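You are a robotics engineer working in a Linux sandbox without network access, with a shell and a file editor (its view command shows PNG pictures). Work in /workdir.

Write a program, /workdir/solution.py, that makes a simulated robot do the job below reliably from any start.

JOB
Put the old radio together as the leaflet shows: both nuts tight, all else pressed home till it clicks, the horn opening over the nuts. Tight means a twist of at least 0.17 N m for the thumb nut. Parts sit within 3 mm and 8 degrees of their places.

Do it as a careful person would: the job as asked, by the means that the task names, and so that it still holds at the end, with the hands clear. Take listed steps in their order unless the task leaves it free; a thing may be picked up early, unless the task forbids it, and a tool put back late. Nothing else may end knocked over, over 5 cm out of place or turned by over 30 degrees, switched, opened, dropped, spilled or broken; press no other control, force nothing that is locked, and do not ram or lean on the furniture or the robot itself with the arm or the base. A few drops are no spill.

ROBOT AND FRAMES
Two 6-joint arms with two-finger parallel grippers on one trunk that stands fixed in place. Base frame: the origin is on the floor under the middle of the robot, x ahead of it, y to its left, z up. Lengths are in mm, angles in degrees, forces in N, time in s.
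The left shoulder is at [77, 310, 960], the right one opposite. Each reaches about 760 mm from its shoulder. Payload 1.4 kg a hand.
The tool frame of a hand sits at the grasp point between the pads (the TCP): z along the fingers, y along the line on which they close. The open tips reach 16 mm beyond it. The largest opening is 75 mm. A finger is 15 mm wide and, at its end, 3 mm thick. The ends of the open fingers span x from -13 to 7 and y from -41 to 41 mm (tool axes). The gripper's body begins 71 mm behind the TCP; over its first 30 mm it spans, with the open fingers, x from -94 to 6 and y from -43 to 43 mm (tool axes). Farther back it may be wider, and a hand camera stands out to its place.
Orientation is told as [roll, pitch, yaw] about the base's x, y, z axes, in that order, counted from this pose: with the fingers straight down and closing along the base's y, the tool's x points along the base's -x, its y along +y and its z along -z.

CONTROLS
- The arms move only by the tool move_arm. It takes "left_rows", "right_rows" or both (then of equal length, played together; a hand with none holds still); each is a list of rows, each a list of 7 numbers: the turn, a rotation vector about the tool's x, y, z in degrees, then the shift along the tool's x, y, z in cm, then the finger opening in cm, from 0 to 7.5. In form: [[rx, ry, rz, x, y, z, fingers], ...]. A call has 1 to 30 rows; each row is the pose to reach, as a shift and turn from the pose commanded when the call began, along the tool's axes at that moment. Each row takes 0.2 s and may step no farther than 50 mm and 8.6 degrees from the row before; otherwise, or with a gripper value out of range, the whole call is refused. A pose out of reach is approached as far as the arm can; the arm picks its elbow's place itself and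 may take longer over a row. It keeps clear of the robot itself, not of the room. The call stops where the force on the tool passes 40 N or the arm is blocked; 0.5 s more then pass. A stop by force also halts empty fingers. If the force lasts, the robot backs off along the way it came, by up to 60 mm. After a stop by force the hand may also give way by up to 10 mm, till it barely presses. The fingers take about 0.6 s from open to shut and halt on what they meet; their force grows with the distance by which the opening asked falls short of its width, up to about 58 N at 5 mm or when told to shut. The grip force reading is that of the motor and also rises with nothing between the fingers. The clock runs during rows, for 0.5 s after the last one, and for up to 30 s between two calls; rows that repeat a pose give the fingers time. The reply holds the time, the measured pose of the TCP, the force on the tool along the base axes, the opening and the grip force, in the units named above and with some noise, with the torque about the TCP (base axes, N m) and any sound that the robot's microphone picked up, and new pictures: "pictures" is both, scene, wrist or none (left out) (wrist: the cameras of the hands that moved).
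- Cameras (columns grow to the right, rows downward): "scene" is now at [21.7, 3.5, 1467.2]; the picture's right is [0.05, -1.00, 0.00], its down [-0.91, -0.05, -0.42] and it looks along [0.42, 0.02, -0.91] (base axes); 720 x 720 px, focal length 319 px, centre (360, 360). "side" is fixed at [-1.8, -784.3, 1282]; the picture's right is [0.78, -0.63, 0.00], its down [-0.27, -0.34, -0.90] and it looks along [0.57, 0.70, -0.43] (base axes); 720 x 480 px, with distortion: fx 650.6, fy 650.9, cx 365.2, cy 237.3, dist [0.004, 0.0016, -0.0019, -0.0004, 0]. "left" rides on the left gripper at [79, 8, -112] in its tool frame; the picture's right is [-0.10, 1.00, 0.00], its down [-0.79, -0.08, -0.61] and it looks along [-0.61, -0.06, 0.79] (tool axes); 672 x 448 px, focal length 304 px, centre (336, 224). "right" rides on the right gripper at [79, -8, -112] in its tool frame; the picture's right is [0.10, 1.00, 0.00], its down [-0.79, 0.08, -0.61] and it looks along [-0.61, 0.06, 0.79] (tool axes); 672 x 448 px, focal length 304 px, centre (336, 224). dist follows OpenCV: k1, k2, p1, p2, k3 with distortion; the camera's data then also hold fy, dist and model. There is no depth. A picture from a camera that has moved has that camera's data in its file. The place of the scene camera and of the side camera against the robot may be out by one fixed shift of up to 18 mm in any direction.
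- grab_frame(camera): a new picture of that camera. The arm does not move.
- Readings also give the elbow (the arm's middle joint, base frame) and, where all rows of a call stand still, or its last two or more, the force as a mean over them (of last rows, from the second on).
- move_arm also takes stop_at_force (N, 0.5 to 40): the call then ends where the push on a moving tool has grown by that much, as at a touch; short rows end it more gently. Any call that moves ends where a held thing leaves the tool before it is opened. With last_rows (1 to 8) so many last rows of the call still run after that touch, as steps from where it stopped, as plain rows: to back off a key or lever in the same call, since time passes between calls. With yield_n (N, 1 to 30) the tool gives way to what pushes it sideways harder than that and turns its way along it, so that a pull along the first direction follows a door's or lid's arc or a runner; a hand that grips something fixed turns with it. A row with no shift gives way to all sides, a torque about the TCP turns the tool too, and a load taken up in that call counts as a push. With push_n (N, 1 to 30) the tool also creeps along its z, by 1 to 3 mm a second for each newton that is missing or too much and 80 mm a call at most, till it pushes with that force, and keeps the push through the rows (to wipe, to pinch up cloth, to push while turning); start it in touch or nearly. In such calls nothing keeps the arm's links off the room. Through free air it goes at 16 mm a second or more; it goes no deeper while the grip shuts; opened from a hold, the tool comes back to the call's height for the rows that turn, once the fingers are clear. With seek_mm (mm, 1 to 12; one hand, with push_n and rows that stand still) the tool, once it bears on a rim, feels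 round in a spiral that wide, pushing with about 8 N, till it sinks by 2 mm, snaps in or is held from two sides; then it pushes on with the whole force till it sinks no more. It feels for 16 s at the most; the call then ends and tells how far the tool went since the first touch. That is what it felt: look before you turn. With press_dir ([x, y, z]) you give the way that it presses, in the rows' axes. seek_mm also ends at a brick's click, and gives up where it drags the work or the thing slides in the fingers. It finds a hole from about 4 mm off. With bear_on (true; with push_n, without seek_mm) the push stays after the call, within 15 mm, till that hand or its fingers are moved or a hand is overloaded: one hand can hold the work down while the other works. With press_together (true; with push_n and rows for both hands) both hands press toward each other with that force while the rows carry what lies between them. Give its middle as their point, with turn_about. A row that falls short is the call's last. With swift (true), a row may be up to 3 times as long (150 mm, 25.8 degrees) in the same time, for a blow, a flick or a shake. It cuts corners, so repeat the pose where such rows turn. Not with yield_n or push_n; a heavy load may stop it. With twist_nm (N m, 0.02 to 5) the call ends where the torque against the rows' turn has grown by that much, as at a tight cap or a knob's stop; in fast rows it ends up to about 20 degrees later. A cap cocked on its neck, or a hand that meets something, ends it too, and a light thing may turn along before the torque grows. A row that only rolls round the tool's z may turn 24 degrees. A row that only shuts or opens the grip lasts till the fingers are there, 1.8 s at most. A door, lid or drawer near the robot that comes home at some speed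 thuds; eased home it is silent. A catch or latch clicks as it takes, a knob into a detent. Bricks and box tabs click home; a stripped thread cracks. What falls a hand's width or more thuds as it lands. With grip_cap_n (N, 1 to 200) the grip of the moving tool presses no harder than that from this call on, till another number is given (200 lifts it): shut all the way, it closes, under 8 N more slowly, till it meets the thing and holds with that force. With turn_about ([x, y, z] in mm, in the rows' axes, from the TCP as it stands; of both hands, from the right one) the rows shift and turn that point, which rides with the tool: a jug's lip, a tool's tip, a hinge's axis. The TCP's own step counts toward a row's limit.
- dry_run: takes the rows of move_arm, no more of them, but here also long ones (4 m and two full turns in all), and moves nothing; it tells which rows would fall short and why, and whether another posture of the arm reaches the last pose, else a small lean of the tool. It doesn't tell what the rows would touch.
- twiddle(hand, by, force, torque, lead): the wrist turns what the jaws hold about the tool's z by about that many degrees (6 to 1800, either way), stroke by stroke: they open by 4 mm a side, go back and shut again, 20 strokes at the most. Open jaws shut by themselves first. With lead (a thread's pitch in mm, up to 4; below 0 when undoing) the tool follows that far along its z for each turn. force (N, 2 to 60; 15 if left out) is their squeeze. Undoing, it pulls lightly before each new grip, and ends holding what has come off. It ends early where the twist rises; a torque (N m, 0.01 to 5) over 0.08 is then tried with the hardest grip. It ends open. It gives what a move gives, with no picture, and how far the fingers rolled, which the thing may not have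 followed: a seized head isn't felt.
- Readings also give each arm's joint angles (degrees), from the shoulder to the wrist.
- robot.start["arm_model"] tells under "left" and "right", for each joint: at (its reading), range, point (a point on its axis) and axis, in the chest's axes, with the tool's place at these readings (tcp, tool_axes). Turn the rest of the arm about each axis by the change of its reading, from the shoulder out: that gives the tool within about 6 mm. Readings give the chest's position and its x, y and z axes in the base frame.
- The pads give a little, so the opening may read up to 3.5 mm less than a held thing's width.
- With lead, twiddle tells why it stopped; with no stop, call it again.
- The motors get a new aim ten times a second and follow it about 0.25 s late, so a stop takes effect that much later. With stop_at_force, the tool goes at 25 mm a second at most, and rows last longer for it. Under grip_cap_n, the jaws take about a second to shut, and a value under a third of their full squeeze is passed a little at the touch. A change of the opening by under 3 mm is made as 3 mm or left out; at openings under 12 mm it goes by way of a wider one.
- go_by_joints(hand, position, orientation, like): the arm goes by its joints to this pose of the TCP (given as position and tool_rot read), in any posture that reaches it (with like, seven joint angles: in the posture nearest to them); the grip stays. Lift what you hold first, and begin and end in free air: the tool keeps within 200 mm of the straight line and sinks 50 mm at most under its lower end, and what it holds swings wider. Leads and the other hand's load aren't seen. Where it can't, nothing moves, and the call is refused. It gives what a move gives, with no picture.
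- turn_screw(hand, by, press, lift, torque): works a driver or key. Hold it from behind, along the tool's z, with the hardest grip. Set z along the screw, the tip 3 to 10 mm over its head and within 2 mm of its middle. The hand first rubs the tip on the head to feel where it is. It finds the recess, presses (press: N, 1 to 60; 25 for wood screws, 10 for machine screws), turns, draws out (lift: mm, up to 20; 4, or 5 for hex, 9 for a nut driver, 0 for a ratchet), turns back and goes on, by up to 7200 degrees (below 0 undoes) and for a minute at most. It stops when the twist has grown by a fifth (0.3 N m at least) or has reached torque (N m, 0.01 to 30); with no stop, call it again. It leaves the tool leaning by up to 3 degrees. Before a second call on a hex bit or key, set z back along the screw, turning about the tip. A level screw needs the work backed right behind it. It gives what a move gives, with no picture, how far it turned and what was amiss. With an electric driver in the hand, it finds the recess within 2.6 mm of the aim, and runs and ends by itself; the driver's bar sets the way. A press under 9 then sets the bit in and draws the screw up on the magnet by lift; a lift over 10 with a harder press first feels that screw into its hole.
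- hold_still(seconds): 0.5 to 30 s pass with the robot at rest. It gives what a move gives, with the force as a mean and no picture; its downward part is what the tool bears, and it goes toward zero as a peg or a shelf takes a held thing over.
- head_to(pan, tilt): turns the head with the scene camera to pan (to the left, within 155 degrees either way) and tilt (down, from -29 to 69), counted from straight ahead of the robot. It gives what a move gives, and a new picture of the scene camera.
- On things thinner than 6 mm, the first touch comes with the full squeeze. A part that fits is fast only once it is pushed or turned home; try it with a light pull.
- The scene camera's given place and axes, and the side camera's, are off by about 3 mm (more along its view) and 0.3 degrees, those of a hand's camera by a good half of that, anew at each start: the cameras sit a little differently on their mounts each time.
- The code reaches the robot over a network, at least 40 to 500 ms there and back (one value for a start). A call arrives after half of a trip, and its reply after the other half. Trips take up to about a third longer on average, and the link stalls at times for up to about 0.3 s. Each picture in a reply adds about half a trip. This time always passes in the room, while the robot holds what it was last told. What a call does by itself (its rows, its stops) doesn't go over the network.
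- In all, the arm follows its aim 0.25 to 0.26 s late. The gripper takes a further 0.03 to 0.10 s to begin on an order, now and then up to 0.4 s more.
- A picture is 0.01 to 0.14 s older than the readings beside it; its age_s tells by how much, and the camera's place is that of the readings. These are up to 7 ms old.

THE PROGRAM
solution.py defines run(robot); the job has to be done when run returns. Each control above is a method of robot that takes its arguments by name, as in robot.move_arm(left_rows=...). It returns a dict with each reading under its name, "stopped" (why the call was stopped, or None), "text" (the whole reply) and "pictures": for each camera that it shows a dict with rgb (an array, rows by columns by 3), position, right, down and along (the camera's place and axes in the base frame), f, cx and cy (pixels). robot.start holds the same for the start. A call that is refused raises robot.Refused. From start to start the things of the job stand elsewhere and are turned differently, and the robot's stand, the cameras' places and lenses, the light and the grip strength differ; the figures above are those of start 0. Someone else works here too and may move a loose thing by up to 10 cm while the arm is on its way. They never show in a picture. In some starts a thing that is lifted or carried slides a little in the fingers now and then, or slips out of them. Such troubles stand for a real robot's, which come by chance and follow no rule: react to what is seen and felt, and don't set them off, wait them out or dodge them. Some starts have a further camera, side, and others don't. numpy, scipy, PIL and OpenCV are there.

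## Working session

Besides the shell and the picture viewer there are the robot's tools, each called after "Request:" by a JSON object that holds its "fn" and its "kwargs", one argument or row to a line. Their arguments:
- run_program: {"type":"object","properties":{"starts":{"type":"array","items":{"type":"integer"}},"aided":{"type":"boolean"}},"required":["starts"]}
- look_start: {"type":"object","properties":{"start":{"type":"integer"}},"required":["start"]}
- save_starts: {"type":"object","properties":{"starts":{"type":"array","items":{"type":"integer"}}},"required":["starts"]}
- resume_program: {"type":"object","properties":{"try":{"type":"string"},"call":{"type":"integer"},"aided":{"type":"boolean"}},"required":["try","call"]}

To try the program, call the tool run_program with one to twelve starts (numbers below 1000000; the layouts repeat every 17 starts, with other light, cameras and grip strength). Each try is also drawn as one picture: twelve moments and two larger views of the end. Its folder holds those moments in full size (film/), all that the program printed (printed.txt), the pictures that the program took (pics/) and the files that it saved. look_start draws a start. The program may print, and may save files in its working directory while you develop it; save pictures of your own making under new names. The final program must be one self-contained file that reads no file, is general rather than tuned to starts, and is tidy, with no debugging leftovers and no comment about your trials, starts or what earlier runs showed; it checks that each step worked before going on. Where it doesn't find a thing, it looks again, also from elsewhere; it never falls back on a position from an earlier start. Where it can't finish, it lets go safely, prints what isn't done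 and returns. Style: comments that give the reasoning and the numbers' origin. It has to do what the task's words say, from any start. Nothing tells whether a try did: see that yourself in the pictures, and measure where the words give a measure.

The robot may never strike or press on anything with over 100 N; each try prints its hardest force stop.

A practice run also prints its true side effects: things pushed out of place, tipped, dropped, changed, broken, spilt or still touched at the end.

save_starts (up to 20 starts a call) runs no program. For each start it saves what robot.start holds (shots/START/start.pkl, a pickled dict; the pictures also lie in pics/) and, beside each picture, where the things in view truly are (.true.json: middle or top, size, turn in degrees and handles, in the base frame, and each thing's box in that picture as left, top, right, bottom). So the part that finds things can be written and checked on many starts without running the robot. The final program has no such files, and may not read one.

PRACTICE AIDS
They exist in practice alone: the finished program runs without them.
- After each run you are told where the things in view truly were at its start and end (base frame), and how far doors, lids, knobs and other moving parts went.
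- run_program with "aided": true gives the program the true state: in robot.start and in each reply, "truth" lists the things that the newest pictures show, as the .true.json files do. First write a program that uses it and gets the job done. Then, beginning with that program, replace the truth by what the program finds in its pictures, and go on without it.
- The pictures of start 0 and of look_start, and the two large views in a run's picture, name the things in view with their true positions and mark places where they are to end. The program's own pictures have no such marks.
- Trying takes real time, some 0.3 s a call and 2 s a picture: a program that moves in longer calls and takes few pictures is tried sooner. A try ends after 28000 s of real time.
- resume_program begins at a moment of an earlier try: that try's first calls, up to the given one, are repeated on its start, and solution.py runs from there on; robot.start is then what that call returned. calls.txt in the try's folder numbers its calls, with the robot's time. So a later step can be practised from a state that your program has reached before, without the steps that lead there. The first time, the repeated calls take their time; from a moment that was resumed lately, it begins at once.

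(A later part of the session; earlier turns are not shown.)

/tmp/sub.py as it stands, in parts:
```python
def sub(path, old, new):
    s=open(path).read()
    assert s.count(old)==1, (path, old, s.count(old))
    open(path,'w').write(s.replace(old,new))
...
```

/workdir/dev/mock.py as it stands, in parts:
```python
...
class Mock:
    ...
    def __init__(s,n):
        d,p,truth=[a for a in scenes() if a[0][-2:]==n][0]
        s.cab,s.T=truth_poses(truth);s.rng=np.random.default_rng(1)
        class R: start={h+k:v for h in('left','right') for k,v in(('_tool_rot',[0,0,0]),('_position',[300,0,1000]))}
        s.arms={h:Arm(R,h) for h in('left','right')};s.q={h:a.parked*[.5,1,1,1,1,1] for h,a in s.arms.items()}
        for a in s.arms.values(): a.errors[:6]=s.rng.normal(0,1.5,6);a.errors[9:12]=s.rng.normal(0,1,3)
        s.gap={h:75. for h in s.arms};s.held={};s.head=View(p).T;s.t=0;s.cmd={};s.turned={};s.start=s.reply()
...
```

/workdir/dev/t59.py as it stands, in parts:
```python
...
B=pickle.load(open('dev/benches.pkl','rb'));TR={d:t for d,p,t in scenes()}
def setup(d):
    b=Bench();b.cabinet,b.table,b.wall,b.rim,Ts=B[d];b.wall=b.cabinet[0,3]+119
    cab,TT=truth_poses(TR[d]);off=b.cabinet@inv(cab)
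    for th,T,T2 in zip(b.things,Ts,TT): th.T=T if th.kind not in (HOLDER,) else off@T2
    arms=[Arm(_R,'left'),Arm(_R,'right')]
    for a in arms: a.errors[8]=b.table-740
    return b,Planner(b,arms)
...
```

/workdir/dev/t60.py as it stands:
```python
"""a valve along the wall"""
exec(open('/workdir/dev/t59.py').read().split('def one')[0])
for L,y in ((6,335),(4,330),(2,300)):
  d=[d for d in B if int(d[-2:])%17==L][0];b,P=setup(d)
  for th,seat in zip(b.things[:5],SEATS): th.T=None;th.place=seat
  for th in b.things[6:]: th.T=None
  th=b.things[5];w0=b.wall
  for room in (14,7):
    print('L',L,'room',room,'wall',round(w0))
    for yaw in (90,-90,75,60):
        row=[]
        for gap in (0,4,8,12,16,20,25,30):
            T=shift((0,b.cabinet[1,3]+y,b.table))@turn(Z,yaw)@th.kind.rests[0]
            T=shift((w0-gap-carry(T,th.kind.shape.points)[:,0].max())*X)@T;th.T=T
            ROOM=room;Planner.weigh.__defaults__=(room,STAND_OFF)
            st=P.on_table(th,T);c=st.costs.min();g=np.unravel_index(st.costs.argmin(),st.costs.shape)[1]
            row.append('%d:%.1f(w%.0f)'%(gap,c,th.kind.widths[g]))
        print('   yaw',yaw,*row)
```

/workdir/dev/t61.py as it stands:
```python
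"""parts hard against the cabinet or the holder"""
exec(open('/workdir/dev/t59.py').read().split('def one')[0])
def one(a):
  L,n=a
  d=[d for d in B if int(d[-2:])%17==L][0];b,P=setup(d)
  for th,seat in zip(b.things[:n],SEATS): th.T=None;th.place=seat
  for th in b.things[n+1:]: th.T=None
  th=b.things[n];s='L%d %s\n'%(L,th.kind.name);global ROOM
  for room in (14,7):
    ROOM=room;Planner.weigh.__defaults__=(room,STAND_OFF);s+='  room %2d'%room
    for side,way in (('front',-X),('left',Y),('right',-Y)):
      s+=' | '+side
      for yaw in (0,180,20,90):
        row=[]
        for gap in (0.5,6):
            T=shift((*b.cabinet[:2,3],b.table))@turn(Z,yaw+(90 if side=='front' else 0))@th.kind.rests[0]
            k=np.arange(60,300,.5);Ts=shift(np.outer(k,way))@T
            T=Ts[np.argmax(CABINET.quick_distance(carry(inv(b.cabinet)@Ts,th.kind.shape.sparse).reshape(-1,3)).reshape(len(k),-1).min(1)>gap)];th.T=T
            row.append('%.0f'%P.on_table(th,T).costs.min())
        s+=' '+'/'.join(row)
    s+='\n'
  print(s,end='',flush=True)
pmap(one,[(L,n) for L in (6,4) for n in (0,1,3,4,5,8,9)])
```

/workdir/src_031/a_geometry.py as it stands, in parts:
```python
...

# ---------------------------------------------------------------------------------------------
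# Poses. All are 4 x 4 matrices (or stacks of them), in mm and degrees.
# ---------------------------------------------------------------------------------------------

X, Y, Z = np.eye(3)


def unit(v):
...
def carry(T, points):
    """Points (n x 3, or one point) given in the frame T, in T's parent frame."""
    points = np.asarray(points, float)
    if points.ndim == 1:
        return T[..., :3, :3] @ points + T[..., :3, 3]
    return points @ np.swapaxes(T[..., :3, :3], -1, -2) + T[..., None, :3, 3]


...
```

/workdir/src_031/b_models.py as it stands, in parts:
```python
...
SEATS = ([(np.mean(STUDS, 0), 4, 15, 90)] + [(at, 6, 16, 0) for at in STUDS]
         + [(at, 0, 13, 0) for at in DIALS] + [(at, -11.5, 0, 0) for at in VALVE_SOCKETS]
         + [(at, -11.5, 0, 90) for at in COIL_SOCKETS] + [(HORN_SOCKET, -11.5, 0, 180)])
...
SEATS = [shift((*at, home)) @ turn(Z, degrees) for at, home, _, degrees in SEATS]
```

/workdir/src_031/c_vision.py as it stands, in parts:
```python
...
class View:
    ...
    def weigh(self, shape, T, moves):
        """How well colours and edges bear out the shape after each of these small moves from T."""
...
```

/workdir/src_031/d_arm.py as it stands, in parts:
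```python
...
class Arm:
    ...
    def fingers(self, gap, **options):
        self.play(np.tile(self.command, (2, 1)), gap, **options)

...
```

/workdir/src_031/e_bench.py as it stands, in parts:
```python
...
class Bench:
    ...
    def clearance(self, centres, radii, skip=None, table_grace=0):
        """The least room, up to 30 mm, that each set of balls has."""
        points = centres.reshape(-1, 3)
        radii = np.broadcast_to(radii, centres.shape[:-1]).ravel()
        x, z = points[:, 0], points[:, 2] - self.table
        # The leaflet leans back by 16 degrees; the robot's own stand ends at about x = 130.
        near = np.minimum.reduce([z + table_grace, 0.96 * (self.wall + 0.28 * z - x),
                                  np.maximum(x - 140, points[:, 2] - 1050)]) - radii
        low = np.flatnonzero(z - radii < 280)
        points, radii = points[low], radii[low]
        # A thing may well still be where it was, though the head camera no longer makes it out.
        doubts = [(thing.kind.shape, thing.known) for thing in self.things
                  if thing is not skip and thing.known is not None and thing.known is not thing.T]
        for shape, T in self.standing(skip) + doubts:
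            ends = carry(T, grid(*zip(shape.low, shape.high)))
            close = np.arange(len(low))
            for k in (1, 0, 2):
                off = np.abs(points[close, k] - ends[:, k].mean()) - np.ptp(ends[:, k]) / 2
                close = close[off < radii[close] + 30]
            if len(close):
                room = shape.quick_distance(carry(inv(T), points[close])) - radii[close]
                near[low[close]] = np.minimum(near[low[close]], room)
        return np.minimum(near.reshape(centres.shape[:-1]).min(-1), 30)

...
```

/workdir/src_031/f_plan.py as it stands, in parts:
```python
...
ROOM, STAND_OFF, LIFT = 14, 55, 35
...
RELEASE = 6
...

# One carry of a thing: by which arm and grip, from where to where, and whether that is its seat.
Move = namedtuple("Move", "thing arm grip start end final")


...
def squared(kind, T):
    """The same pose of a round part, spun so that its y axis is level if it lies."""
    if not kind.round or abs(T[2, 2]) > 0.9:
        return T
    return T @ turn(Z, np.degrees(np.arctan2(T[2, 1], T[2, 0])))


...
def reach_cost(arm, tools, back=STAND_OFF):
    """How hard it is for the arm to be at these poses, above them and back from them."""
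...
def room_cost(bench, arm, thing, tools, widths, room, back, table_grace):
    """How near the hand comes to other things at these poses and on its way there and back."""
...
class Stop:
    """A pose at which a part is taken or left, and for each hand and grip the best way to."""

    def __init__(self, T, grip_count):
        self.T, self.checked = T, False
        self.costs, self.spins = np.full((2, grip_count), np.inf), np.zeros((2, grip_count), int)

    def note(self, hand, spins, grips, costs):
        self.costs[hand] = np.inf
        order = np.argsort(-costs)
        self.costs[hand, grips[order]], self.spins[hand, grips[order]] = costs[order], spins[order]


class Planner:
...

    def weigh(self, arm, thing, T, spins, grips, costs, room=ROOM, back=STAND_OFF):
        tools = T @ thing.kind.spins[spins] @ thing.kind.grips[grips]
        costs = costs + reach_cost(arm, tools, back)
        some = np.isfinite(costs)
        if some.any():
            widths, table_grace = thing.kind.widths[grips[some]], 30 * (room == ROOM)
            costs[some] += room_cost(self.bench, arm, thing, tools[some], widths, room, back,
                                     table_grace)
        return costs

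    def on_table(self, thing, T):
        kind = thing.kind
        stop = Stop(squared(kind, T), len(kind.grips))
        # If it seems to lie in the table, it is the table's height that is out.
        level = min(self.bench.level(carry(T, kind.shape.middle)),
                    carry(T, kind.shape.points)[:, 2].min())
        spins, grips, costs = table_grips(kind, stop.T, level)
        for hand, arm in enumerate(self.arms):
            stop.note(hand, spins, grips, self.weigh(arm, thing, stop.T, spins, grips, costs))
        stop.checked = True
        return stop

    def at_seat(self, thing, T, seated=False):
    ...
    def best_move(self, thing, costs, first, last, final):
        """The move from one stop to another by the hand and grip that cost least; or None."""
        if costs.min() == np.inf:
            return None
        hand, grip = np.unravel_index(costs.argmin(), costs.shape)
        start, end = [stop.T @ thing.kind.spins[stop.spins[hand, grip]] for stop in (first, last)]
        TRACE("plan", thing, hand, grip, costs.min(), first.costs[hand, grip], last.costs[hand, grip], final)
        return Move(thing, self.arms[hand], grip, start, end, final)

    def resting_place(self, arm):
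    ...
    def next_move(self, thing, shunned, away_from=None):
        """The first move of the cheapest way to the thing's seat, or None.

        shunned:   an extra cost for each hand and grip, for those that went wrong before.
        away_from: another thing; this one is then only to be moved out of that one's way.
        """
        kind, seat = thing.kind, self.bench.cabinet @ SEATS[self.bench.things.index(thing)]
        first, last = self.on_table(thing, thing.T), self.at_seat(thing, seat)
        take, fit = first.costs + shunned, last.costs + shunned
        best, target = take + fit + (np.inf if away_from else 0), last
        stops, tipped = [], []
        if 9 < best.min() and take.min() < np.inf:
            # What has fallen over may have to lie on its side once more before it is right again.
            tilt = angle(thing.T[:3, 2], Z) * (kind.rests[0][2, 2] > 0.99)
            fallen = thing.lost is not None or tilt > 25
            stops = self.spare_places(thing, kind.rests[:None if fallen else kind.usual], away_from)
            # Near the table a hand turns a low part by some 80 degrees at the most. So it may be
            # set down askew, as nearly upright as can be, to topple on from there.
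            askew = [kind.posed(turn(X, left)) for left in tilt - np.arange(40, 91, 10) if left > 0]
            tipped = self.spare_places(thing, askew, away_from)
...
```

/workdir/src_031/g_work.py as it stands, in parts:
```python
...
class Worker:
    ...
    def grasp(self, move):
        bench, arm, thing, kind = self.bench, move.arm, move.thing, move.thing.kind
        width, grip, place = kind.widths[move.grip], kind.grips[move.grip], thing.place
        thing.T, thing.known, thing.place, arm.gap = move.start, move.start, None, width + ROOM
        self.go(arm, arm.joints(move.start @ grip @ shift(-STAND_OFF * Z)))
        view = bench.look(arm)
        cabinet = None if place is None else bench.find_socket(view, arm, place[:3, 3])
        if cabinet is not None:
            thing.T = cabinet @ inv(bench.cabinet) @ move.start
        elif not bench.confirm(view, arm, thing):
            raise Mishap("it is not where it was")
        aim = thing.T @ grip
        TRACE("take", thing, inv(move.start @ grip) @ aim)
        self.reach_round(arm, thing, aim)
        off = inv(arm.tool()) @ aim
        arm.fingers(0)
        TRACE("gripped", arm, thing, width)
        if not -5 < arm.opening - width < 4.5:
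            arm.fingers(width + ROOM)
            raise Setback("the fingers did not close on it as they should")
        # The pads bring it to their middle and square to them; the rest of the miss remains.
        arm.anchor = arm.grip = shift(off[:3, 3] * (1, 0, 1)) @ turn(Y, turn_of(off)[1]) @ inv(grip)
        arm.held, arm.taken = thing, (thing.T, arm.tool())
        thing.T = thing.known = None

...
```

```bash
cd /workdir && cat src/g_work.py | tail -n +421; cat dev/t59.py; cat dev/sub.py
```

```text
            raise Setback("its plug is not to be seen")
        self.near = bench
        return bench.cabinet @ place, part

    def line_up(self, arm, place, rim):
        """Brings the held part just over its place. Gives that place as the hand sees it."""
        for _ in range(4):
            seat, part = self.sight(arm, place)
            arm.grip = inv(arm.tool()) @ part
            if arm.held.kind.round:
                # Only its axis matters, so the hand need not turn about that.
                seat = pose(swing(part[:3, 2], seat[:3, 2])[:3, :3] @ part[:3, :3], seat[:3, 3])
            elif arm.held.kind is HORN:
                # Its plug is round, and 2 of the 8 degrees allowed spare the arm 10 mm of reach.
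                seat = seat @ turn(Z, np.clip(turn_of(inv(seat) @ part)[2], -2, 2))
            miss = inv(shift((rim + HOVER) * Z) @ seat) @ part
            TRACE("line up", arm, miss, inv(self.bench.cabinet @ place) @ seat)
            q = arm.joints(shift(np.outer((0, rim), Z)) @ seat @ inv(arm.grip))
            if self.near.clearance(*arm.balls(q, arm.opening)).min() < -4:
                raise Setback("it sits so in the fingers that they would hit the radio")
            near = np.linalg.norm(miss[:3, 3] * (1, 1, 0.5)) < 3.5
            if near and np.linalg.norm(turn_of(miss)) < 2:
                break
            self.dip(arm, seat, rim, (0, 0), 0)
        return seat

    def depth(self, arm, place, rim):
        """How far past the rim a camera sees the held part; 0 if it has gone down beside it."""
        seat, part = self.sight(arm, place, touching=True)
        arm.grip, (*aside, height) = inv(arm.tool()) @ part, (part - seat)[:3, 3]
        TRACE("seen", (part - seat)[:3, 3] - rim * Z)
        return (rim - height) * (np.linalg.norm(aside) < 4.5 and height > -4.5)

    def plug_in(self, arm, place, rim, gently):
        """Gets the held part into its hole or onto its pins and presses it down."""
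        # On the rim a part seems up to 2.6 mm low, and a valve meets its springs 3 to 5 mm down.
        # The link has no click to vouch for it, but drops all of its 11 mm.
        least = 6.5 if arm.held.kind is LINK else 2.9
        for spot in SPOTS:
            # A miss may shift it in the fingers, so it is lined up anew each time.
            seat = self.line_up(arm, place, rim)
            TRACE("lined up", self, arm, seat, np.any(spot))
            self.dip(arm, seat, rim, spot, PLUNGE)
            TRACE("dip", arm, seat, rim, spot)
            x, y, z = arm.part[:3, 3]
            arm.bear(pose(seat[:3, :3], (x, y, max(seat[2, 3], z - 5))), 2.5)
            TRACE("light", arm, seat, rim, spot)
            # Even on the rim the readings sink by 2 to 5 mm as the arm gives, so a camera decides.
            if self.depth(arm, place, rim) > least or "snap" in arm.heard:
                self.press_home(arm, pose(seat[:3, :3], [*arm.part[:2, 3], seat[2, 3]]), gently)
                if gently or "snap" in arm.heard or self.depth(arm, place, rim) > least:
                    return
            self.dip(arm, seat, rim, (0, 0), 0)
        raise Setback("it did not find its hole")

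    @staticmethod
    def press_home(arm, seat, gently):
        """Pushes with 5 N, or harder and harder till it clicks; the task names up to 30 N."""
        aim, upright = seat, seat @ inv(arm.grip)
        for force in range(5, 6 if gently else 36, 2):
            if "snap" in arm.heard or not arm.bear(aim, force):
                break
            TRACE("push", arm, seat, force)
            # It clicks only if it stands within 2 or 3 degrees of upright. So the hand gives way
            # to the couple on it, and makes up for drifting sideways as the wrist winds up.
            seat = turn(arm.couple(force), 1, seat[:3, 3]) @ seat
            drift = (arm.strained - upright)[:3, 3] * (1, 1, 0)
            aim = pose(seat[:3, :3], aim[:3, 3] - 0.7 * drift)
        for force in (3, 0):
            arm.bear(seat, force)
        TRACE("push", arm, seat, 0)

    def stroke(self, arm, thing, nut, grip):
        """The tool's poses, degree by degree, that turn a nut as far clockwise as there is room."""
        tools = nut @ turn(Z, -np.arange(181)) @ grip
        q = arm.joints(tools[::5])
        free = (arm.slack(q) > -1) & (self.near.clearance(*arm.balls(q, 25), thing) > -1)
        # Whole eighths of a turn, so that the fingers meet its flats again.
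        span = 5 * (np.argmin(np.r_[free, False]) - 1) // 45 * 45
        if span < 45:
            raise Setback("the hand has no room to turn it")
        return tools[:span + 1]

    def start_nut(self, arm, place, rim):
        """Sets the held nut on its stud and turns it till the thread has taken it."""
        for spot in SPOTS[:9]:
            seat = self.line_up(arm, place, rim)
            TRACE("lined up", self, arm, seat, np.any(spot))
            self.dip(arm, seat, rim, spot, 3)
            nut = pose(seat[:3, :3], arm.part[:3, 3])
            tools = self.stroke(arm, arm.held, nut, inv(arm.grip))
            arm.bear(nut, 4.5)
            TRACE("push", arm, seat, 4.5)
            path = arm.paced(arm.joints(tools), 0.9)
            for rows in np.array_split(path, 2):
                arm.aim = rows[-1]
                arm.play(arm.wound(rows, -4.5 * Z))
            TRACE("push", arm, seat, "turned", len(tools))
            if self.holds_fast(arm):
                return len(tools)
            arm.travel(arm.joints(shift(10 * Z) @ tools[::-1]), 0.9)
        raise Setback("it does not take to its thread")

    @staticmethod
    def holds_fast(arm):
        """Tries the held part with a light pull. If that does not lift it, the hand goes back."""
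        before = arm.tool()
        for pull in (6, 10):
            arm.travel(arm.joints(line(arm.tool(), shift(pull * Z) @ before, 4)), 0.3, free=False)
            TRACE("push", arm, before @ arm.grip, "pulled", (arm.tool() - before)[2, 3])
            # The arm gives by half of the way, or a little more. In free air 3 N read at the most,
            # and the joints' play may swallow 4 mm.
            rise, drag = (arm.tool() - before)[2, 3], -arm.force[2]
            if drag > 4 or rise < (0.6 * pull if drag > 2 else pull - 4):
                arm.travel(arm.joints(line(arm.tool(), before, 4)), 0.3, free=False)
                return True
        return False

    @staticmethod
    def wring(arm, tools, slow):
        """Turns a nut along a stroke, the first `slow` degrees step by step.

        Gives how far it went and whether it is tight.
        """
        path, at = arm.joints(tools), 0
        while at < len(path) - 1:
            if at < slow:
                at = min(at + 3, len(path) - 1)
                arm.follow(path[[at, at]], free=False)
            elif arm.travel(path[at:], free=False, twist_nm=0.15):
                at = len(path) - 1
            else:
                at = max(at, arm.nearest(tools))
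                slow = at + 15
            TRACE("wring", at, arm, arm.torque, arm.reply[arm.name + "_ft_force"], arm.reply[arm.name + "_grasp_force"], arm.heard)
            if arm.torque[2] > TIGHT:
                return at, True
        return at, False

    def tighten(self, move):
        """Runs a nut down its stud, stroke by stroke, till two grips in a row find it tight."""
        bench, arm, thing = self.bench, move.arm, move.thing
        place = inv(bench.cabinet) @ move.end
        grip, width = NUT.grips[move.grip], NUT.widths[move.grip]
        arm.gap, phase, tight = width + RELEASE + 2, 0, 0
        self.go(arm, arm.joints(shift(LIFT * Z) @ move.end @ grip))
        for k in range(70):
            if k % 3 == 0 or phase:
                cabinet = self.find_place(bench.look(arm), arm, place)
            nut = shift(max(THREAD - thing.turned / 360, 0) * Z) @ cabinet @ place
            tools = self.stroke(arm, thing, nut, grip)
            arm.straight(shift(14 * Z) @ tools[phase], tools[phase], speed=0.4)
            arm.fingers(0)
            TRACE("regrip", k, arm, inv(bench.cabinet) @ cabinet, arm.reply[arm.name + "_ft_force"])
            gripped, empty = abs(arm.opening - width) < 4, arm.opening < 4
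            went, felt = self.wring(arm, tools[phase:], 15 * bool(tight)) if gripped else (0, False)
            thing.turned, phase = thing.turned + went, (phase + went) % 45
            tight = felt * (1 + tight * (went < 20))
            arm.fingers(width + RELEASE + 2)
            self.edge_along(arm, 14 * Z)
            TRACE("nut", self, arm, thing, tight)
            if not gripped:
                thing.place = None if empty else thing.place
                raise Setback("the fingers did not close on it as they should")
            # Before it has made its six turns, the torque more likely comes of a brushing finger.
            if tight >= (2 if thing.turned > 0.85 * 360 * THREAD else 5):
                return
            back = shift(14 * Z) @ tools[:arm.nearest(tools) + 1]
            arm.travel(arm.joints(back[::-1]), 2.2, swift=True)
        raise Setback("it does not get tight")

    def fit_in(self, move, seated):
        """Sets the held part in its place, unless it is `seated` there already, and lets go.

        Tells whether it is home, or has yet to be turned or pressed in another grip.
        """
        bench, arm, thing, kind = self.bench, move.arm, move.thing, move.thing.kind
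        place, rim = inv(bench.cabinet) @ move.end, DEPTHS[bench.things.index(thing)]
        tool = move.end @ kind.grips[move.grip]
        tippy = kind is HORN and not seated and tipping(arm, move.end, tool) > TIPPY
        gently = kind in (LINK, NUT) or tippy
        arm.heard, self.posts = "", []
        if seated:
            self.press_home(arm, arm.taken[0], gently)
        else:
            self.lift(arm)
            self.go(arm, arm.joints(shift((rim + 14) * Z) @ tool))
            if kind is NUT:
                thing.turned = self.start_nut(arm, place, rim)
            else:
                self.plug_in(arm, place, rim, gently)
        home = kind is LINK or kind is not NUT and "snap" in arm.heard
        # Round the horn there is room, and a finger that brushed it now would tip it.
        room, back = (ROOM, STAND_OFF) if kind is HORN else (RELEASE, 30)
        self.let_go(arm, room)
        thing.lost, thing.place = None, place
        self.edge_along(arm, back * (Z if kind is NUT else -arm.tool()[:3, 2]))
        TRACE("fitted", self, arm, thing)
        if home or gently:
            return home
        # Another grip may press it home. If that has failed too, it is taken out once more.
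        if seated:
            thing.T, thing.known, thing.place = move.end, move.end, None
        raise Setback("it did not click")

    def stands_true(self, thing):
        """Whether a part that was left loose in its socket still stands within 5 degrees."""
        place, seat = thing.place, self.bench.cabinet @ thing.place
        thing.T, thing.known, thing.place = seat, seat, None
        if self.inspect(thing) and np.linalg.norm(turn_of(inv(seat) @ thing.T)) < 5:
            thing.T, thing.known, thing.place = None, None, place
        TRACE("stands", inv(seat) @ (seat if thing.T is None else thing.T))
        return thing.place is not None

    def choose(self, thing, shunned):
        """The next move: of the thing itself, or of a neighbour that lies in its way."""
        planner, own = self.planner, shunned[thing.kind]
        if thing.place is not None:
            move = planner.seated_move(thing, own)
        else:
            moves = (planner.next_move(other, shunned[other.kind], thing)
                     for other in planner.hindrances(thing))
            move = next(filter(None, moves), None) or planner.next_move(thing, own)
        if move is None:
            # What seems to be in the way may be a mistake.
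            self.survey(afresh=True)
            raise Setback("no hand can take it as it lies")
        return move

    def mount(self, thing):
        """Gets one part from wherever it lies into its place. Tells whether that worked."""
        shunned, setbacks = {kind: np.zeros((2, len(kind.grips))) for kind in PARTS}, 0
        just_laid = False
        for _ in range(3 * PATIENCE):
            move = None
            try:
                self.recover()
                seated = thing.place is not None
                if seated and thing.kind is HORN:
                    seated = self.stands_true(thing)
                if not seated:
                    self.locate(thing, just_laid)
                elif setbacks:
                    self.survey()
                move, just_laid = self.choose(thing, shunned), False
                if seated and thing.kind is NUT:
                    self.tighten(move)
                    return True
                self.grasp(move)
                if not move.final:
                    self.lift(move.arm)
                    self.lay_down(move.arm, move.end, move.end @ move.thing.kind.grips[move.grip])
                    just_laid = True
                    continue
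                if self.fit_in(move, seated):
                    return True
            except TROUBLES as setback:
                print(f"{thing.kind.name}: {setback}")
                TRACE("SETBACK", setback)
                blame = 0.25 if isinstance(setback, Mishap) else 1 if move else 3
                setbacks, just_laid = setbacks + blame, False
                if setbacks > PATIENCE:
                    break
                if move:
                    # The next try is to differ from this one.
                    hand, kind = self.arms.index(move.arm), move.thing.kind
                    shunned[kind][hand] += 1.5 * blame * kind.likeness(move.grip)
        return False

    def stand_down(self):
        """Leaves both hands empty and clear of the table."""
        for _ in range(3):
            try:
                self.recover()
                for arm in self.arms:
                    self.park(arm)
                return
            except TROUBLES as setback:
                print(f"drawing back: {setback}")
                TRACE("SETBACK", setback)


def run(robot):
    worker, done = Worker(robot), 0
    try:
        worker.get_ready()
    except TROUBLES as setback:
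        print(setback)
    else:
        # The leaflet's order is kept, so a part that fails ends the work.
        while done < len(PARTS) and worker.mount(worker.bench.things[done]):
            done += 1
    if worker.bench.cabinet is not None:
        worker.stand_down()
    left = ", ".join(kind.name for kind in PARTS[done:])
    print(f"Not fitted: {left}." if left else "The radio is put together.")
"""parts moved by up to 100 mm: which can no hand take?"""
import os;os.environ['OMP_NUM_THREADS']='1';os.environ['OPENBLAS_NUM_THREADS']='1'
exec(open('/workdir/dev/lib.py').read());exec(open('/workdir/dev/replay.py').read());from par import pmap
B=pickle.load(open('dev/benches.pkl','rb'));TR={d:t for d,p,t in scenes()}
def setup(d):
    b=Bench();b.cabinet,b.table,b.wall,b.rim,Ts=B[d];b.wall=b.cabinet[0,3]+119
    cab,TT=truth_poses(TR[d]);off=b.cabinet@inv(cab)
    for th,T,T2 in zip(b.things,Ts,TT): th.T=T if th.kind not in (HOLDER,) else off@T2
    arms=[Arm(_R,'left'),Arm(_R,'right')]
    for a in arms: a.errors[8]=b.table-740
    return b,Planner(b,arms)
def one(d):
    b,P=setup(d);r=np.random.default_rng(int(d[-2:]));out=[]
    for n,(th,seat) in enumerate(zip(b.things,SEATS)):
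        T0=th.T;k=0
        for _ in range(200):
            if k>=int(os.environ.get('K',5)): break
            v=r.uniform(-100,100,2)
            if not 30<np.linalg.norm(v)<100: continue
            T=shift((*v,0))@turn(Z,r.uniform(-180,180),carry(T0,th.kind.shape.middle))@T0
            pts=carry(T,th.kind.shape.sparse);b.wall+=10
            ok=b.clearance(pts,0,th,99)>2 and b.inland(pts).min()>0;b.wall-=10
            if not ok: continue
            k+=1;th.T=T;c=P.on_table(th,T).costs.min();h=P.hindrances(th) if c==np.inf else []
            out.append((d,n,T,c,len(h)))
        th.T=None;th.place=seat
    return out
if __name__=='__main__':
    R=sum(pmap(one,list(B)),[]);pickle.dump(R,open('dev/moved.pkl','wb'))
    bad=[r for r in R if r[3]==np.inf and not r[4]];print(len(R),'infeasible',len(bad),'helped by neighbours',sum(r[3]==np.inf and r[4]>0 for r in R))
    for d,n,T,c,h in bad:
        b,P=setup(d);pts=carry(T,PARTS[n].shape.sparse)
        print('L%d'%(int(d[-2:])%17),PARTS[n].name,carry(T,PARTS[n].shape.middle).round(),'z',T[:3,2].round(1),'wall %.0f cab %.0f'%(b.wall+10-pts[:,0].max(),CABINET.quick_distance(carry(inv(b.cabinet),pts)).min()))
def sub(path, old, new):
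    s=open(path).read()
    assert s.count(old)==1, (path, old, s.count(old))
    open(path,'w').write(s.replace(old,new))
A,B,C,D,E,F,G,ZD=['/workdir/src/'+n+'.py' for n in 'a_geometry b_models c_vision d_arm e_bench f_plan g_work z_debug'.split()]
```

```bash
cd /workdir && cat > dev/fix32.py <<'EOF'
exec(open('/workdir/dev/sub.py').read())
sub(F,'''# One carry of a thing: by which arm and grip, from where to where, and whether that is its seat.
Move = namedtuple("Move", "thing arm grip start end final")
''','''# One carry of a thing: by which arm and grip, from where to where, whether that is its seat, and
# how much wider than the thing the fingers open to take it.
Move = namedtuple("Move", "thing arm grip start end final room")
''')
sub(F,'''    def __init__(self, T, grip_count):
        self.T, self.checked = T, False
''','''    def __init__(self, T, grip_count, room=ROOM):
        self.T, self.room, self.checked = T, room, False
''')
sub(F,'''    def weigh(self, arm, thing, T, spins, grips, costs, room=ROOM, back=STAND_OFF):
        tools = T @ thing.kind.spins[spins] @ thing.kind.grips[grips]
        costs = costs + reach_cost(arm, tools, back)
        some = np.isfinite(costs)
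        if some.any():
            widths, table_grace = thing.kind.widths[grips[some]], 30 * (room == ROOM)
            costs[some] += room_cost(self.bench, arm, thing, tools[some], widths, room, back,
                                     table_grace)
        return costs

    def on_table(self, thing, T):
        kind = thing.kind
        stop = Stop(squared(kind, T), len(kind.grips))
''','''    def weigh(self, arm, thing, T, spins, grips, costs, room, back=STAND_OFF):
        tools = T @ thing.kind.spins[spins] @ thing.kind.grips[grips]
        costs = costs + reach_cost(arm, tools, back)
        some = np.isfinite(costs)
        if some.any():
            # A part that lies out of bounds shows that the leaflet stands farther back there.
            bench, (x, _, z) = copy.copy(self.bench), carry(T, thing.kind.shape.points).T
            bench.wall = max(bench.wall, (x - LEAFLET_LEAN * (z - bench.table)).max() + 3)
            widths, table_grace = thing.kind.widths[grips[some]], 30 * (room > RELEASE)
            costs[some] += room_cost(bench, arm, thing, tools[some], widths, room, back,
                                     table_grace)
        return costs

    def on_table(self, thing, T, room=ROOM):
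        kind = thing.kind
        stop = Stop(squared(kind, T), len(kind.grips), room)
''')
sub(F,'''            stop.note(hand, spins, grips, self.weigh(arm, thing, stop.T, spins, grips, costs))
''','''            stop.note(hand, spins, grips, self.weigh(arm, thing, stop.T, spins, grips, costs, room))
''')
sub(F,'''        return Move(thing, self.arms[hand], grip, start, end, final)
''','''        return Move(thing, self.arms[hand], grip, start, end, final, first.room)
''')
sub(F,'''        first, last = self.on_table(thing, thing.T), self.at_seat(thing, seat)
''','''        first, last = self.on_table(thing, thing.T), self.at_seat(thing, seat)
        if first.costs.min() == np.inf:
            # Hard against the cabinet, the fingers get round it only if they open less.
            first = self.on_table(thing, thing.T, ROOM / 2)
''')
sub(G,'''        thing.T, thing.known, thing.place, arm.gap = move.start, move.start, None, width + ROOM
''','''        thing.T, thing.known, thing.place, arm.gap = move.start, move.start, None, width + move.room
''')
sub(G,'''            arm.fingers(width + ROOM)
''','''            arm.fingers(width + move.room)
''')
sub(E,'''        # The leaflet leans back by 16 degrees; the robot's own stand ends at about x = 130.
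        near = np.minimum.reduce([z + table_grace, 0.96 * (self.wall + 0.28 * z - x),
''','''        # The robot's own stand ends at about x = 130.
        near = np.minimum.reduce([z + table_grace, 0.96 * (self.wall + LEAFLET_LEAN * z - x),
''')
sub(E,'''# ---------------------------------------------------------------------------------------------

class Thing:''','''# ---------------------------------------------------------------------------------------------

# The leaflet leans back by 16 degrees: so many mm for each mm of height.
LEAFLET_LEAN = 0.28


class Thing:''')
EOF
python dev/fix32.py && grep -n "Move(\|\.weigh(arm" src/*.py dev/mock.py dev/t53.py; cat dev/build.sh; head -20 dev/lib.py; cat dev/t53.py | head -40
```

```text
src/f_plan.py:132:            stop.note(hand, spins, grips, self.weigh(arm, thing, stop.T, spins, grips, costs, room))
src/f_plan.py:160:                costs = self.weigh(arm, thing, T, spins, grips, base, RELEASE, 0)
src/f_plan.py:165:                costs = self.weigh(arm, thing, T, spins, grips, base, room, back)
src/f_plan.py:220:        return Move(thing, self.arms[hand], grip, start, end, final, first.room)
#!/bin/bash
# build.sh [experiment file]  : debug build;   build.sh final : tidy build
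cd /workdir
if [ "$1" = final ]; then cat src/[a-y]_*.py | grep -v '^ *TRACE(' > solution.py
else cat src/[a-y]_*.py src/z_debug.py $1 > solution.py; fi
python -m py_compile solution.py && rm -rf __pycache__ && wc -l solution.py
import sys,glob,pickle,time,os
sys.path.insert(0,'/workdir/dev')
def TRACE(*a): pass
for _f in sorted(glob.glob('/workdir/src/[a-y]_*.py')): exec(compile(open(_f).read(),_f,'exec'))
np.set_printoptions(precision=2,suppress=True,linewidth=170)
def loadlog(d):
    L=pickle.load(open(d+'/log.pkl','rb'))
    for e in L:
        for c,p in e['pics'].items(): p['path']=d+'/'+p['file']
    return L
def withrgb(p): return dict(p,rgb=cv2.imread(p['path'])[:,:,::-1].copy())
def tile(ims,cols,out='/workdir/v/a.png'):
    H=max(i.shape[0] for i in ims);W=max(i.shape[1] for i in ims)
    ims=[cv2.copyMakeBorder(np.ascontiguousarray(i),0,H-i.shape[0],0,W-i.shape[1],0) for i in ims]
    while len(ims)%cols: ims.append(ims[0]*0)
    cv2.imwrite(out,np.vstack([np.hstack(ims[i:i+cols]) for i in range(0,len(ims),cols)])[:,:,::-1])
def overlay(view,items,pad=12,size=(400,300),flip=False,rgb=None):
    im=np.clip(view.rgb,0,255).astype(np.uint8) if rgb is None else rgb
    im=im.copy();im[view.free==0]=im[view.free==0]*.75+(0,0,30)
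    U=[view.project(carry(T,s.edges(carry(inv(T),view.eye))[0]))[0] for s,T in items];uv=np.vstack(U)
"""planner: visibility of the final moves"""
import os;os.environ['OMP_NUM_THREADS']='1';os.environ['OPENBLAS_NUM_THREADS']='1'
exec(open('/workdir/dev/lib.py').read());exec(open('/workdir/dev/replay.py').read());from par import pmap
LAST=[]
def TRACE(*a): LAST[:]=a
B=pickle.load(open('dev/benches.pkl','rb'));TR={d:t for d,p,t in scenes()}
def tilt(T): return angle(T[:3,2],-Z)*(1 if T[2,0]<0 else -1)
ONLY=[int(x) for x in os.environ.get('ONLY','').split()]
def one(d):
    b=Bench();b.cabinet,b.table,b.wall,b.rim,Ts=B[d];b.wall-=10
    cab,TT=truth_poses(TR[d]);off=b.cabinet@inv(cab)
    for th,T,T2 in zip(b.things,Ts,TT): th.T=T if th.kind not in (HOLDER,) else off@T2
    arms=[Arm(_R,'left'),Arm(_R,'right')]
    for a in arms: a.errors[8]=b.table-740
    P=Planner(b,arms);s='L%d cab %s yaw %.0f\n'%(int(d[-2:])%17,b.cabinet[:2,3].round(),turn_of(b.cabinet)[2])
    for n,(th,seat) in enumerate(zip(b.things,SEATS)):
        if not ONLY or n in ONLY:
          s+='  %-12s'%th.kind.name
          for k in range(5):
            m=None
            for o in P.hindrances(th): m=m or P.next_move(o,0,th)
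            m=m or P.next_move(th,0)
            if m is None:
                s+=' NONE take %.1f fit %.1f'%(P.on_table(th,th.T).costs.min(),P.at_seat(th,b.cabinet@seat).costs.min());break
            G=m.thing.kind.grips[m.grip]
            s+=' [%s%s w%.0f z%.0f %+.0f>%+.0f c%.1f(%.1f,%.1f)]'%('' if m.thing is th else m.thing.kind.name+' ',m.arm.name[0].upper(),m.thing.kind.widths[m.grip],G[2,3],tilt(m.start@G),tilt(m.end@G),*LAST[4:7])
            m.thing.T=m.end
            if m.final:
                H=shift((DEPTHS[n]+HOVER)*Z)@m.end;eye=(H@G@m.arm.mount)[:3,3]
                pts=carry(H,th.kind.shape.sparse);pts=pts[pts[:,2]>b.cabinet[2,3]+12]
                hid=b.hidden(pts,eye[None],th)[0];low=pts[:,2]<b.cabinet[2,3]+35
                marks=np.c_[m.end[:2,3]+grid((-9,9),(-9,9)),[b.cabinet[2,3]+17]*4]
                s+=' eye %s hid all %.2f low %.2f marks %.2f'%(carry(inv(b.cabinet),eye).round()-np.r_[seat[:2,3],0].round(),hid.mean(),hid[low].mean(),b.hidden(marks,eye[None]-4*Z,th).mean())
                break
          s+='\n'
        th.T=None;th.place=seat
    print(s,end='',flush=True)
pmap(one,[d for d in B if len(sys.argv)==1 or str(int(d[-2:])%17) in sys.argv[1:]])
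```

```bash
cd /workdir && sed -i 's/ROOM=room;Planner.weigh.__defaults__=(room,STAND_OFF);*//; s/P.on_table(th,T)/P.on_table(th,T,room)/; s/;global ROOM//' dev/t60.py dev/t61.py && sed -i 's/for gap in (0,4,8,12,16,20,25,30)/for gap in (-20,-12,-5,0,4,8,16,30)/' dev/t60.py && sed -i '/^ *$/d' dev/t60.py && time python dev/t60.py && time python dev/t61.py
```

```text
L 6 room 14 wall 654
   yaw 90 -20:10.4(w22) -12:10.4(w22) -5:10.4(w22) 0:9.2(w22) 4:7.2(w22) 8:6.3(w22) 16:5.8(w22) 30:5.6(w22)
   yaw -90 -20:11.8(w22) -12:11.8(w22) -5:11.8(w22) 0:11.2(w22) 4:7.9(w22) 8:6.5(w22) 16:5.8(w22) 30:5.6(w22)
   yaw 75 -20:9.6(w26) -12:9.2(w26) -5:9.0(w26) 0:8.7(w26) 4:8.2(w26) 8:7.7(w22) 16:6.0(w22) 30:5.6(w22)
   yaw 60 -20:8.3(w26) -12:5.8(w26) -5:4.4(w26) 0:4.1(w26) 4:3.7(w33) 8:2.3(w33) 16:1.9(w33) 30:1.6(w33)
L 6 room 7 wall 654
   yaw 90 -20:8.4(w22) -12:8.4(w22) -5:8.4(w22) 0:7.7(w22) 4:6.6(w22) 8:6.1(w22) 16:5.7(w22) 30:5.6(w22)
   yaw -90 -20:9.6(w22) -12:9.6(w22) -5:9.6(w22) 0:8.6(w22) 4:6.8(w22) 8:6.2(w22) 16:5.7(w22) 30:5.6(w22)
   yaw 75 -20:9.0(w26) -12:8.6(w26) -5:8.5(w26) 0:8.3(w26) 4:8.0(w26) 8:6.6(w22) 16:5.8(w22) 30:5.6(w22)
   yaw 60 -20:8.2(w26) -12:5.7(w26) -5:4.4(w26) 0:4.0(w26) 4:2.5(w33) 8:2.0(w33) 16:1.8(w33) 30:1.6(w33)
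L 4 room 14 wall 713
   yaw 90 -20:11.0(w22) -12:11.0(w22) -5:11.0(w22) 0:9.6(w22) 4:8.0(w22) 8:7.5(w22) 16:7.1(w22) 30:7.0(w22)
   yaw -90 -20:11.9(w22) -12:11.9(w22) -5:11.8(w22) 0:11.2(w22) 4:8.4(w22) 8:7.7(w22) 16:7.2(w22) 30:7.1(w22)
   yaw 75 -20:inf(w33) -12:inf(w33) -5:inf(w33) 0:inf(w33) 4:11.3(w22) 8:8.4(w22) 16:7.4(w22) 30:7.1(w22)
   yaw 60 -20:inf(w33) -12:inf(w33) -5:16.5(w26) 0:11.2(w26) 4:9.4(w33) 8:7.8(w33) 16:7.0(w33) 30:6.5(w22)
L 4 room 7 wall 713
   yaw 90 -20:10.7(w22) -12:9.7(w22) -5:9.0(w22) 0:8.4(w22) 4:7.7(w22) 8:7.4(w22) 16:7.1(w22) 30:7.0(w22)
   yaw -90 -20:11.1(w22) -12:11.0(w22) -5:10.2(w22) 0:9.0(w22) 4:7.9(w22) 8:7.5(w22) 16:7.2(w22) 30:7.1(w22)
   yaw 75 -20:15.6(w22) -12:15.6(w22) -5:15.6(w22) 0:12.7(w22) 4:9.2(w22) 8:7.9(w22) 16:7.3(w22) 30:7.1(w22)
   yaw 60 -20:16.1(w22) -12:16.0(w22) -5:14.1(w26) 0:11.1(w26) 4:8.8(w33) 8:7.6(w33) 16:6.9(w33) 30:6.5(w22)
L 2 room 14 wall 650
   yaw 90 -20:10.4(w22) -12:10.4(w22) -5:10.4(w22) 0:9.2(w22) 4:7.1(w22) 8:6.3(w22) 16:5.8(w22) 30:5.6(w22)
   yaw -90 -20:11.9(w22) -12:11.9(w22) -5:11.9(w22) 0:11.2(w22) 4:7.8(w22) 8:6.5(w22) 16:5.8(w22) 30:5.6(w22)
   yaw 75 -20:9.2(w26) -12:9.1(w26) -5:9.1(w26) 0:8.9(w26) 4:8.4(w26) 8:7.7(w22) 16:6.0(w22) 30:2.8(w33)
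   yaw 60 -20:8.4(w26) -12:8.2(w26) -5:8.2(w26) 0:7.8(w26) 4:4.9(w33) 8:3.6(w33) 16:3.0(w33) 30:2.5(w33)
L 2 room 7 wall 650
   yaw 90 -20:8.4(w22) -12:8.4(w22) -5:8.4(w22) 0:7.5(w22) 4:6.5(w22) 8:6.0(w22) 16:5.7(w22) 30:5.6(w22)
   yaw -90 -20:9.6(w22) -12:9.6(w22) -5:9.6(w22) 0:8.6(w22) 4:6.7(w22) 8:6.2(w22) 16:5.7(w22) 30:5.6(w22)
   yaw 75 -20:9.1(w26) -12:8.8(w26) -5:8.7(w26) 0:8.5(w26) 4:8.2(w26) 8:6.6(w22) 16:5.9(w22) 30:2.7(w33)
   yaw 60 -20:8.4(w26) -12:8.2(w26) -5:7.9(w26) 0:5.9(w33) 4:3.8(w33) 8:3.2(w33) 16:3.0(w33) 30:2.5(w33)
L6 link
  room 14 | front 5/3 5/3 2/2 1/1 | left 3/2 3/2 3/2 1/1 | right 3/2 3/2 2/1 1/1
  room  7 | front 5/3 5/3 2/2 1/1 | left 3/2 3/2 3/2 1/1 | right 3/2 3/2 2/1 1/1
L6 brown knob
  room 14 | front 2/1 2/1 2/1 2/1 | left 1/1 1/1 1/1 1/1 | right 1/1 1/1 1/1 1/1
  room  7 | front 2/1 2/1 2/1 2/1 | left 1/1 1/1 1/1 1/1 | right 1/1 1/1 1/1 1/1
L6 thumb nut
  room 14 | front 3/2 3/2 4/3 3/2 | left 2/2 2/2 3/2 2/2 | right 2/2 2/2 2/2 2/2
  room  7 | front 3/2 3/2 4/2 3/2 | left 2/2 2/2 3/2 2/2 | right 2/2 2/2 2/2 2/2
L6 cream knob
  room 14 | front 3/2 3/2 3/2 3/2 | left 2/1 2/1 2/1 2/1 | right 2/1 2/1 2/1 2/1
  room  7 | front 3/2 3/2 3/2 3/2 | left 2/1 2/1 2/1 2/1 | right 2/1 2/1 2/1 2/1
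L6 red valve
  room 14 | front inf/7 inf/7 4/2 1/1 | left 18/7 inf/7 4/4 1/1 | right inf/7 inf/7 5/4 1/1
  room  7 | front 11/6 inf/6 4/2 1/1 | left 11/6 14/7 4/4 1/1 | right inf/7 11/6 4/3 1/1
L6 silver valve
  room 14 | front inf/7 inf/7 4/2 1/1 | left 18/7 inf/7 4/4 1/1 | right inf/7 inf/7 5/4 1/1
  room  7 | front 11/6 inf/6 4/2 1/1 | left 11/6 14/7 4/4 1/1 | right inf/7 11/6 4/3 1/1
L6 blue coil
  room 14 | front 5/5 5/5 5/3 2/2 | left 5/5 5/5 5/5 2/2 | right inf/inf 6/6 4/3 2/2
  room  7 | front 5/5 5/5 4/3 2/2 | left 5/4 5/5 5/5 2/2 | right inf/11 6/6 3/3 2/2
L4 link
  room 14 | front 5/3 5/3 3/2 1/1 | left 10/7 10/7 3/2 3/2 | right inf/inf inf/inf 5/3 2/2
  room  7 | front 5/3 5/3 2/2 1/1 | left 10/7 10/7 3/2 3/2 | right inf/inf inf/inf 3/2 2/1
L4 thumb nut
  room 14 | front 3/2 3/2 4/3 3/2 | left 8/3 8/3 4/3 8/3 | right 9/3 9/3 7/4 9/3
  room  7 | front 3/2 3/2 4/2 3/2 | left 6/3 6/3 4/3 6/3 | right 6/3 6/3 6/3 6/3
L4 brown knob
  room 14 | front 2/1 2/1 2/1 2/1 | left 3/2 3/2 2/2 3/2 | right 2/2 2/2 2/2 2/2
  room  7 | front 2/1 2/1 2/1 2/1 | left 3/2 3/2 2/2 3/2 | right 2/2 2/2 2/1 2/2
L4 cream knob
  room 14 | front 3/2 3/2 3/2 3/2 | left 6/3 6/3 3/2 6/3 | right 4/2 5/2 5/2 5/2
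  room  7 | front 3/2 3/2 3/2 3/2 | left 5/3 5/3 3/2 5/3 | right 4/2 4/2 5/2 4/2
L4 red valve
  room 14 | front inf/7 inf/7 4/2 1/1 | left inf/7 inf/7 6/6 3/3 | right inf/8 inf/7 5/4 7/6
  room  7 | front 11/6 inf/6 4/2 1/1 | left 12/7 15/7 6/6 3/3 | right inf/7 13/6 4/3 7/6
L4 silver valve
  room 14 | front inf/7 inf/7 4/2 1/1 | left inf/7 inf/7 6/6 3/3 | right inf/8 inf/7 5/4 7/6
  room  7 | front 11/6 inf/6 4/2 1/1 | left 12/7 15/7 6/6 3/3 | right inf/7 13/6 4/3 7/6
L4 blue coil
  room 14 | front 5/5 5/5 5/4 2/2 | left 5/5 5/5 5/5 3/3 | right inf/inf 6/6 4/3 3/3
  room  7 | front 5/5 5/5 4/3 2/2 | left 5/5 5/5 5/5 3/3 | right inf/11 6/6 3/3 3/3
real	0m6.724s
user	0m6.367s
sys	0m0.272s

real	0m17.968s
user	0m30.049s
sys	0m0.336s
```

```bash
cd /workdir && time python dev/t53.py > /tmp/t53_new.txt; grep -c . /tmp/t53_new.txt; grep -c NONE /tmp/t53_new.txt; mv src src_new && cp -r src_031 src && python dev/t53.py > /tmp/t53_old.txt; rm -r src && mv src_new src; diff <(sort /tmp/t53_old.txt) <(sort /tmp/t53_new.txt) | cut -c1-170 | head -20
```

```text
208
0
80a81
>   horn         [R w14 z47 +79>-50 c28.6(4.4,0.8)] [R w14 z47 -50>-50 c6.2(0.8,5.4)] eye [ -8. -35. 183.] hid all 0.00 low 0.00 marks 0.00
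91d91
<   horn         [R w19 z123 +63>-40 c28.7(4.0,1.4)] [R w14 z47 -50>-50 c9.5(4.1,5.4)] eye [ -8. -35. 183.] hid all 0.00 low 0.00 marks 0.00
real	1m51.717s
user	3m11.117s
sys	0m16.474s
```

```bash
cd /workdir && awk '/^L/{l=$0} /\+79>-50 c28.6/{print l}' /tmp/t53_new.txt; cat > dev/t62.py <<'EOF'
exec(open('/workdir/dev/t59.py').read().split('def one')[0])
for d in B:
    b,P=setup(d);s=''
    for th,seat in zip(b.things,SEATS):
        for n,T in (('lies',th.T),('seat',b.cabinet@seat)):
            x,_,z=carry(T,th.kind.shape.points).T
            r=(x-.28*(z-b.table)).max()+3-b.wall
            if r>0: s+=' %s %s +%.0f at %s'%(th.kind.name,n,r,carry(T,th.kind.shape.middle).round())
    print(d,int(d[-2:])%17,round(b.wall),round(B[d][2]-10),s)
EOF
python dev/t62.py; python - <<'EOF'
import json,glob
f=sorted(glob.glob('/workdir/shots/*/pics/*scene.true.json'))[:1] or sorted(glob.glob('/workdir/shots/*/*/*.true.json'))[:1]
print(f);d=json.load(open(f[0]));print([t for t in (d if isinstance(d,list) else d.get('things',d)) if 'leaf' in str(t)])
EOF
```

```text
L10 cab [540.   9.] yaw -0
/workdir/runs/004_start10 10 659 659  horn lies +22 at [ 583. -264.  794.]
/workdir/runs/004_start15 15 655 655 
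/workdir/runs/006_start17 0 710 710 
/workdir/runs/006_start18 1 647 647 
/workdir/runs/006_start19 2 650 650 
/workdir/runs/006_start20 3 650 650 
/workdir/runs/006_start21 4 713 713  horn lies +13 at [ 629. -403.  799.]
/workdir/runs/006_start22 5 647 647 
/workdir/runs/006_start23 6 654 654 
/workdir/runs/006_start24 7 705 705 
/workdir/runs/007_start25 8 662 662 
/workdir/runs/007_start26 9 646 646 
/workdir/runs/007_start28 11 700 700 
/workdir/runs/007_start29 12 652 652 
/workdir/runs/007_start31 14 662 662 
/workdir/runs/007_start33 16 657 657 
['/workdir/shots/0/pics/000_scene.true.json']
[]
```

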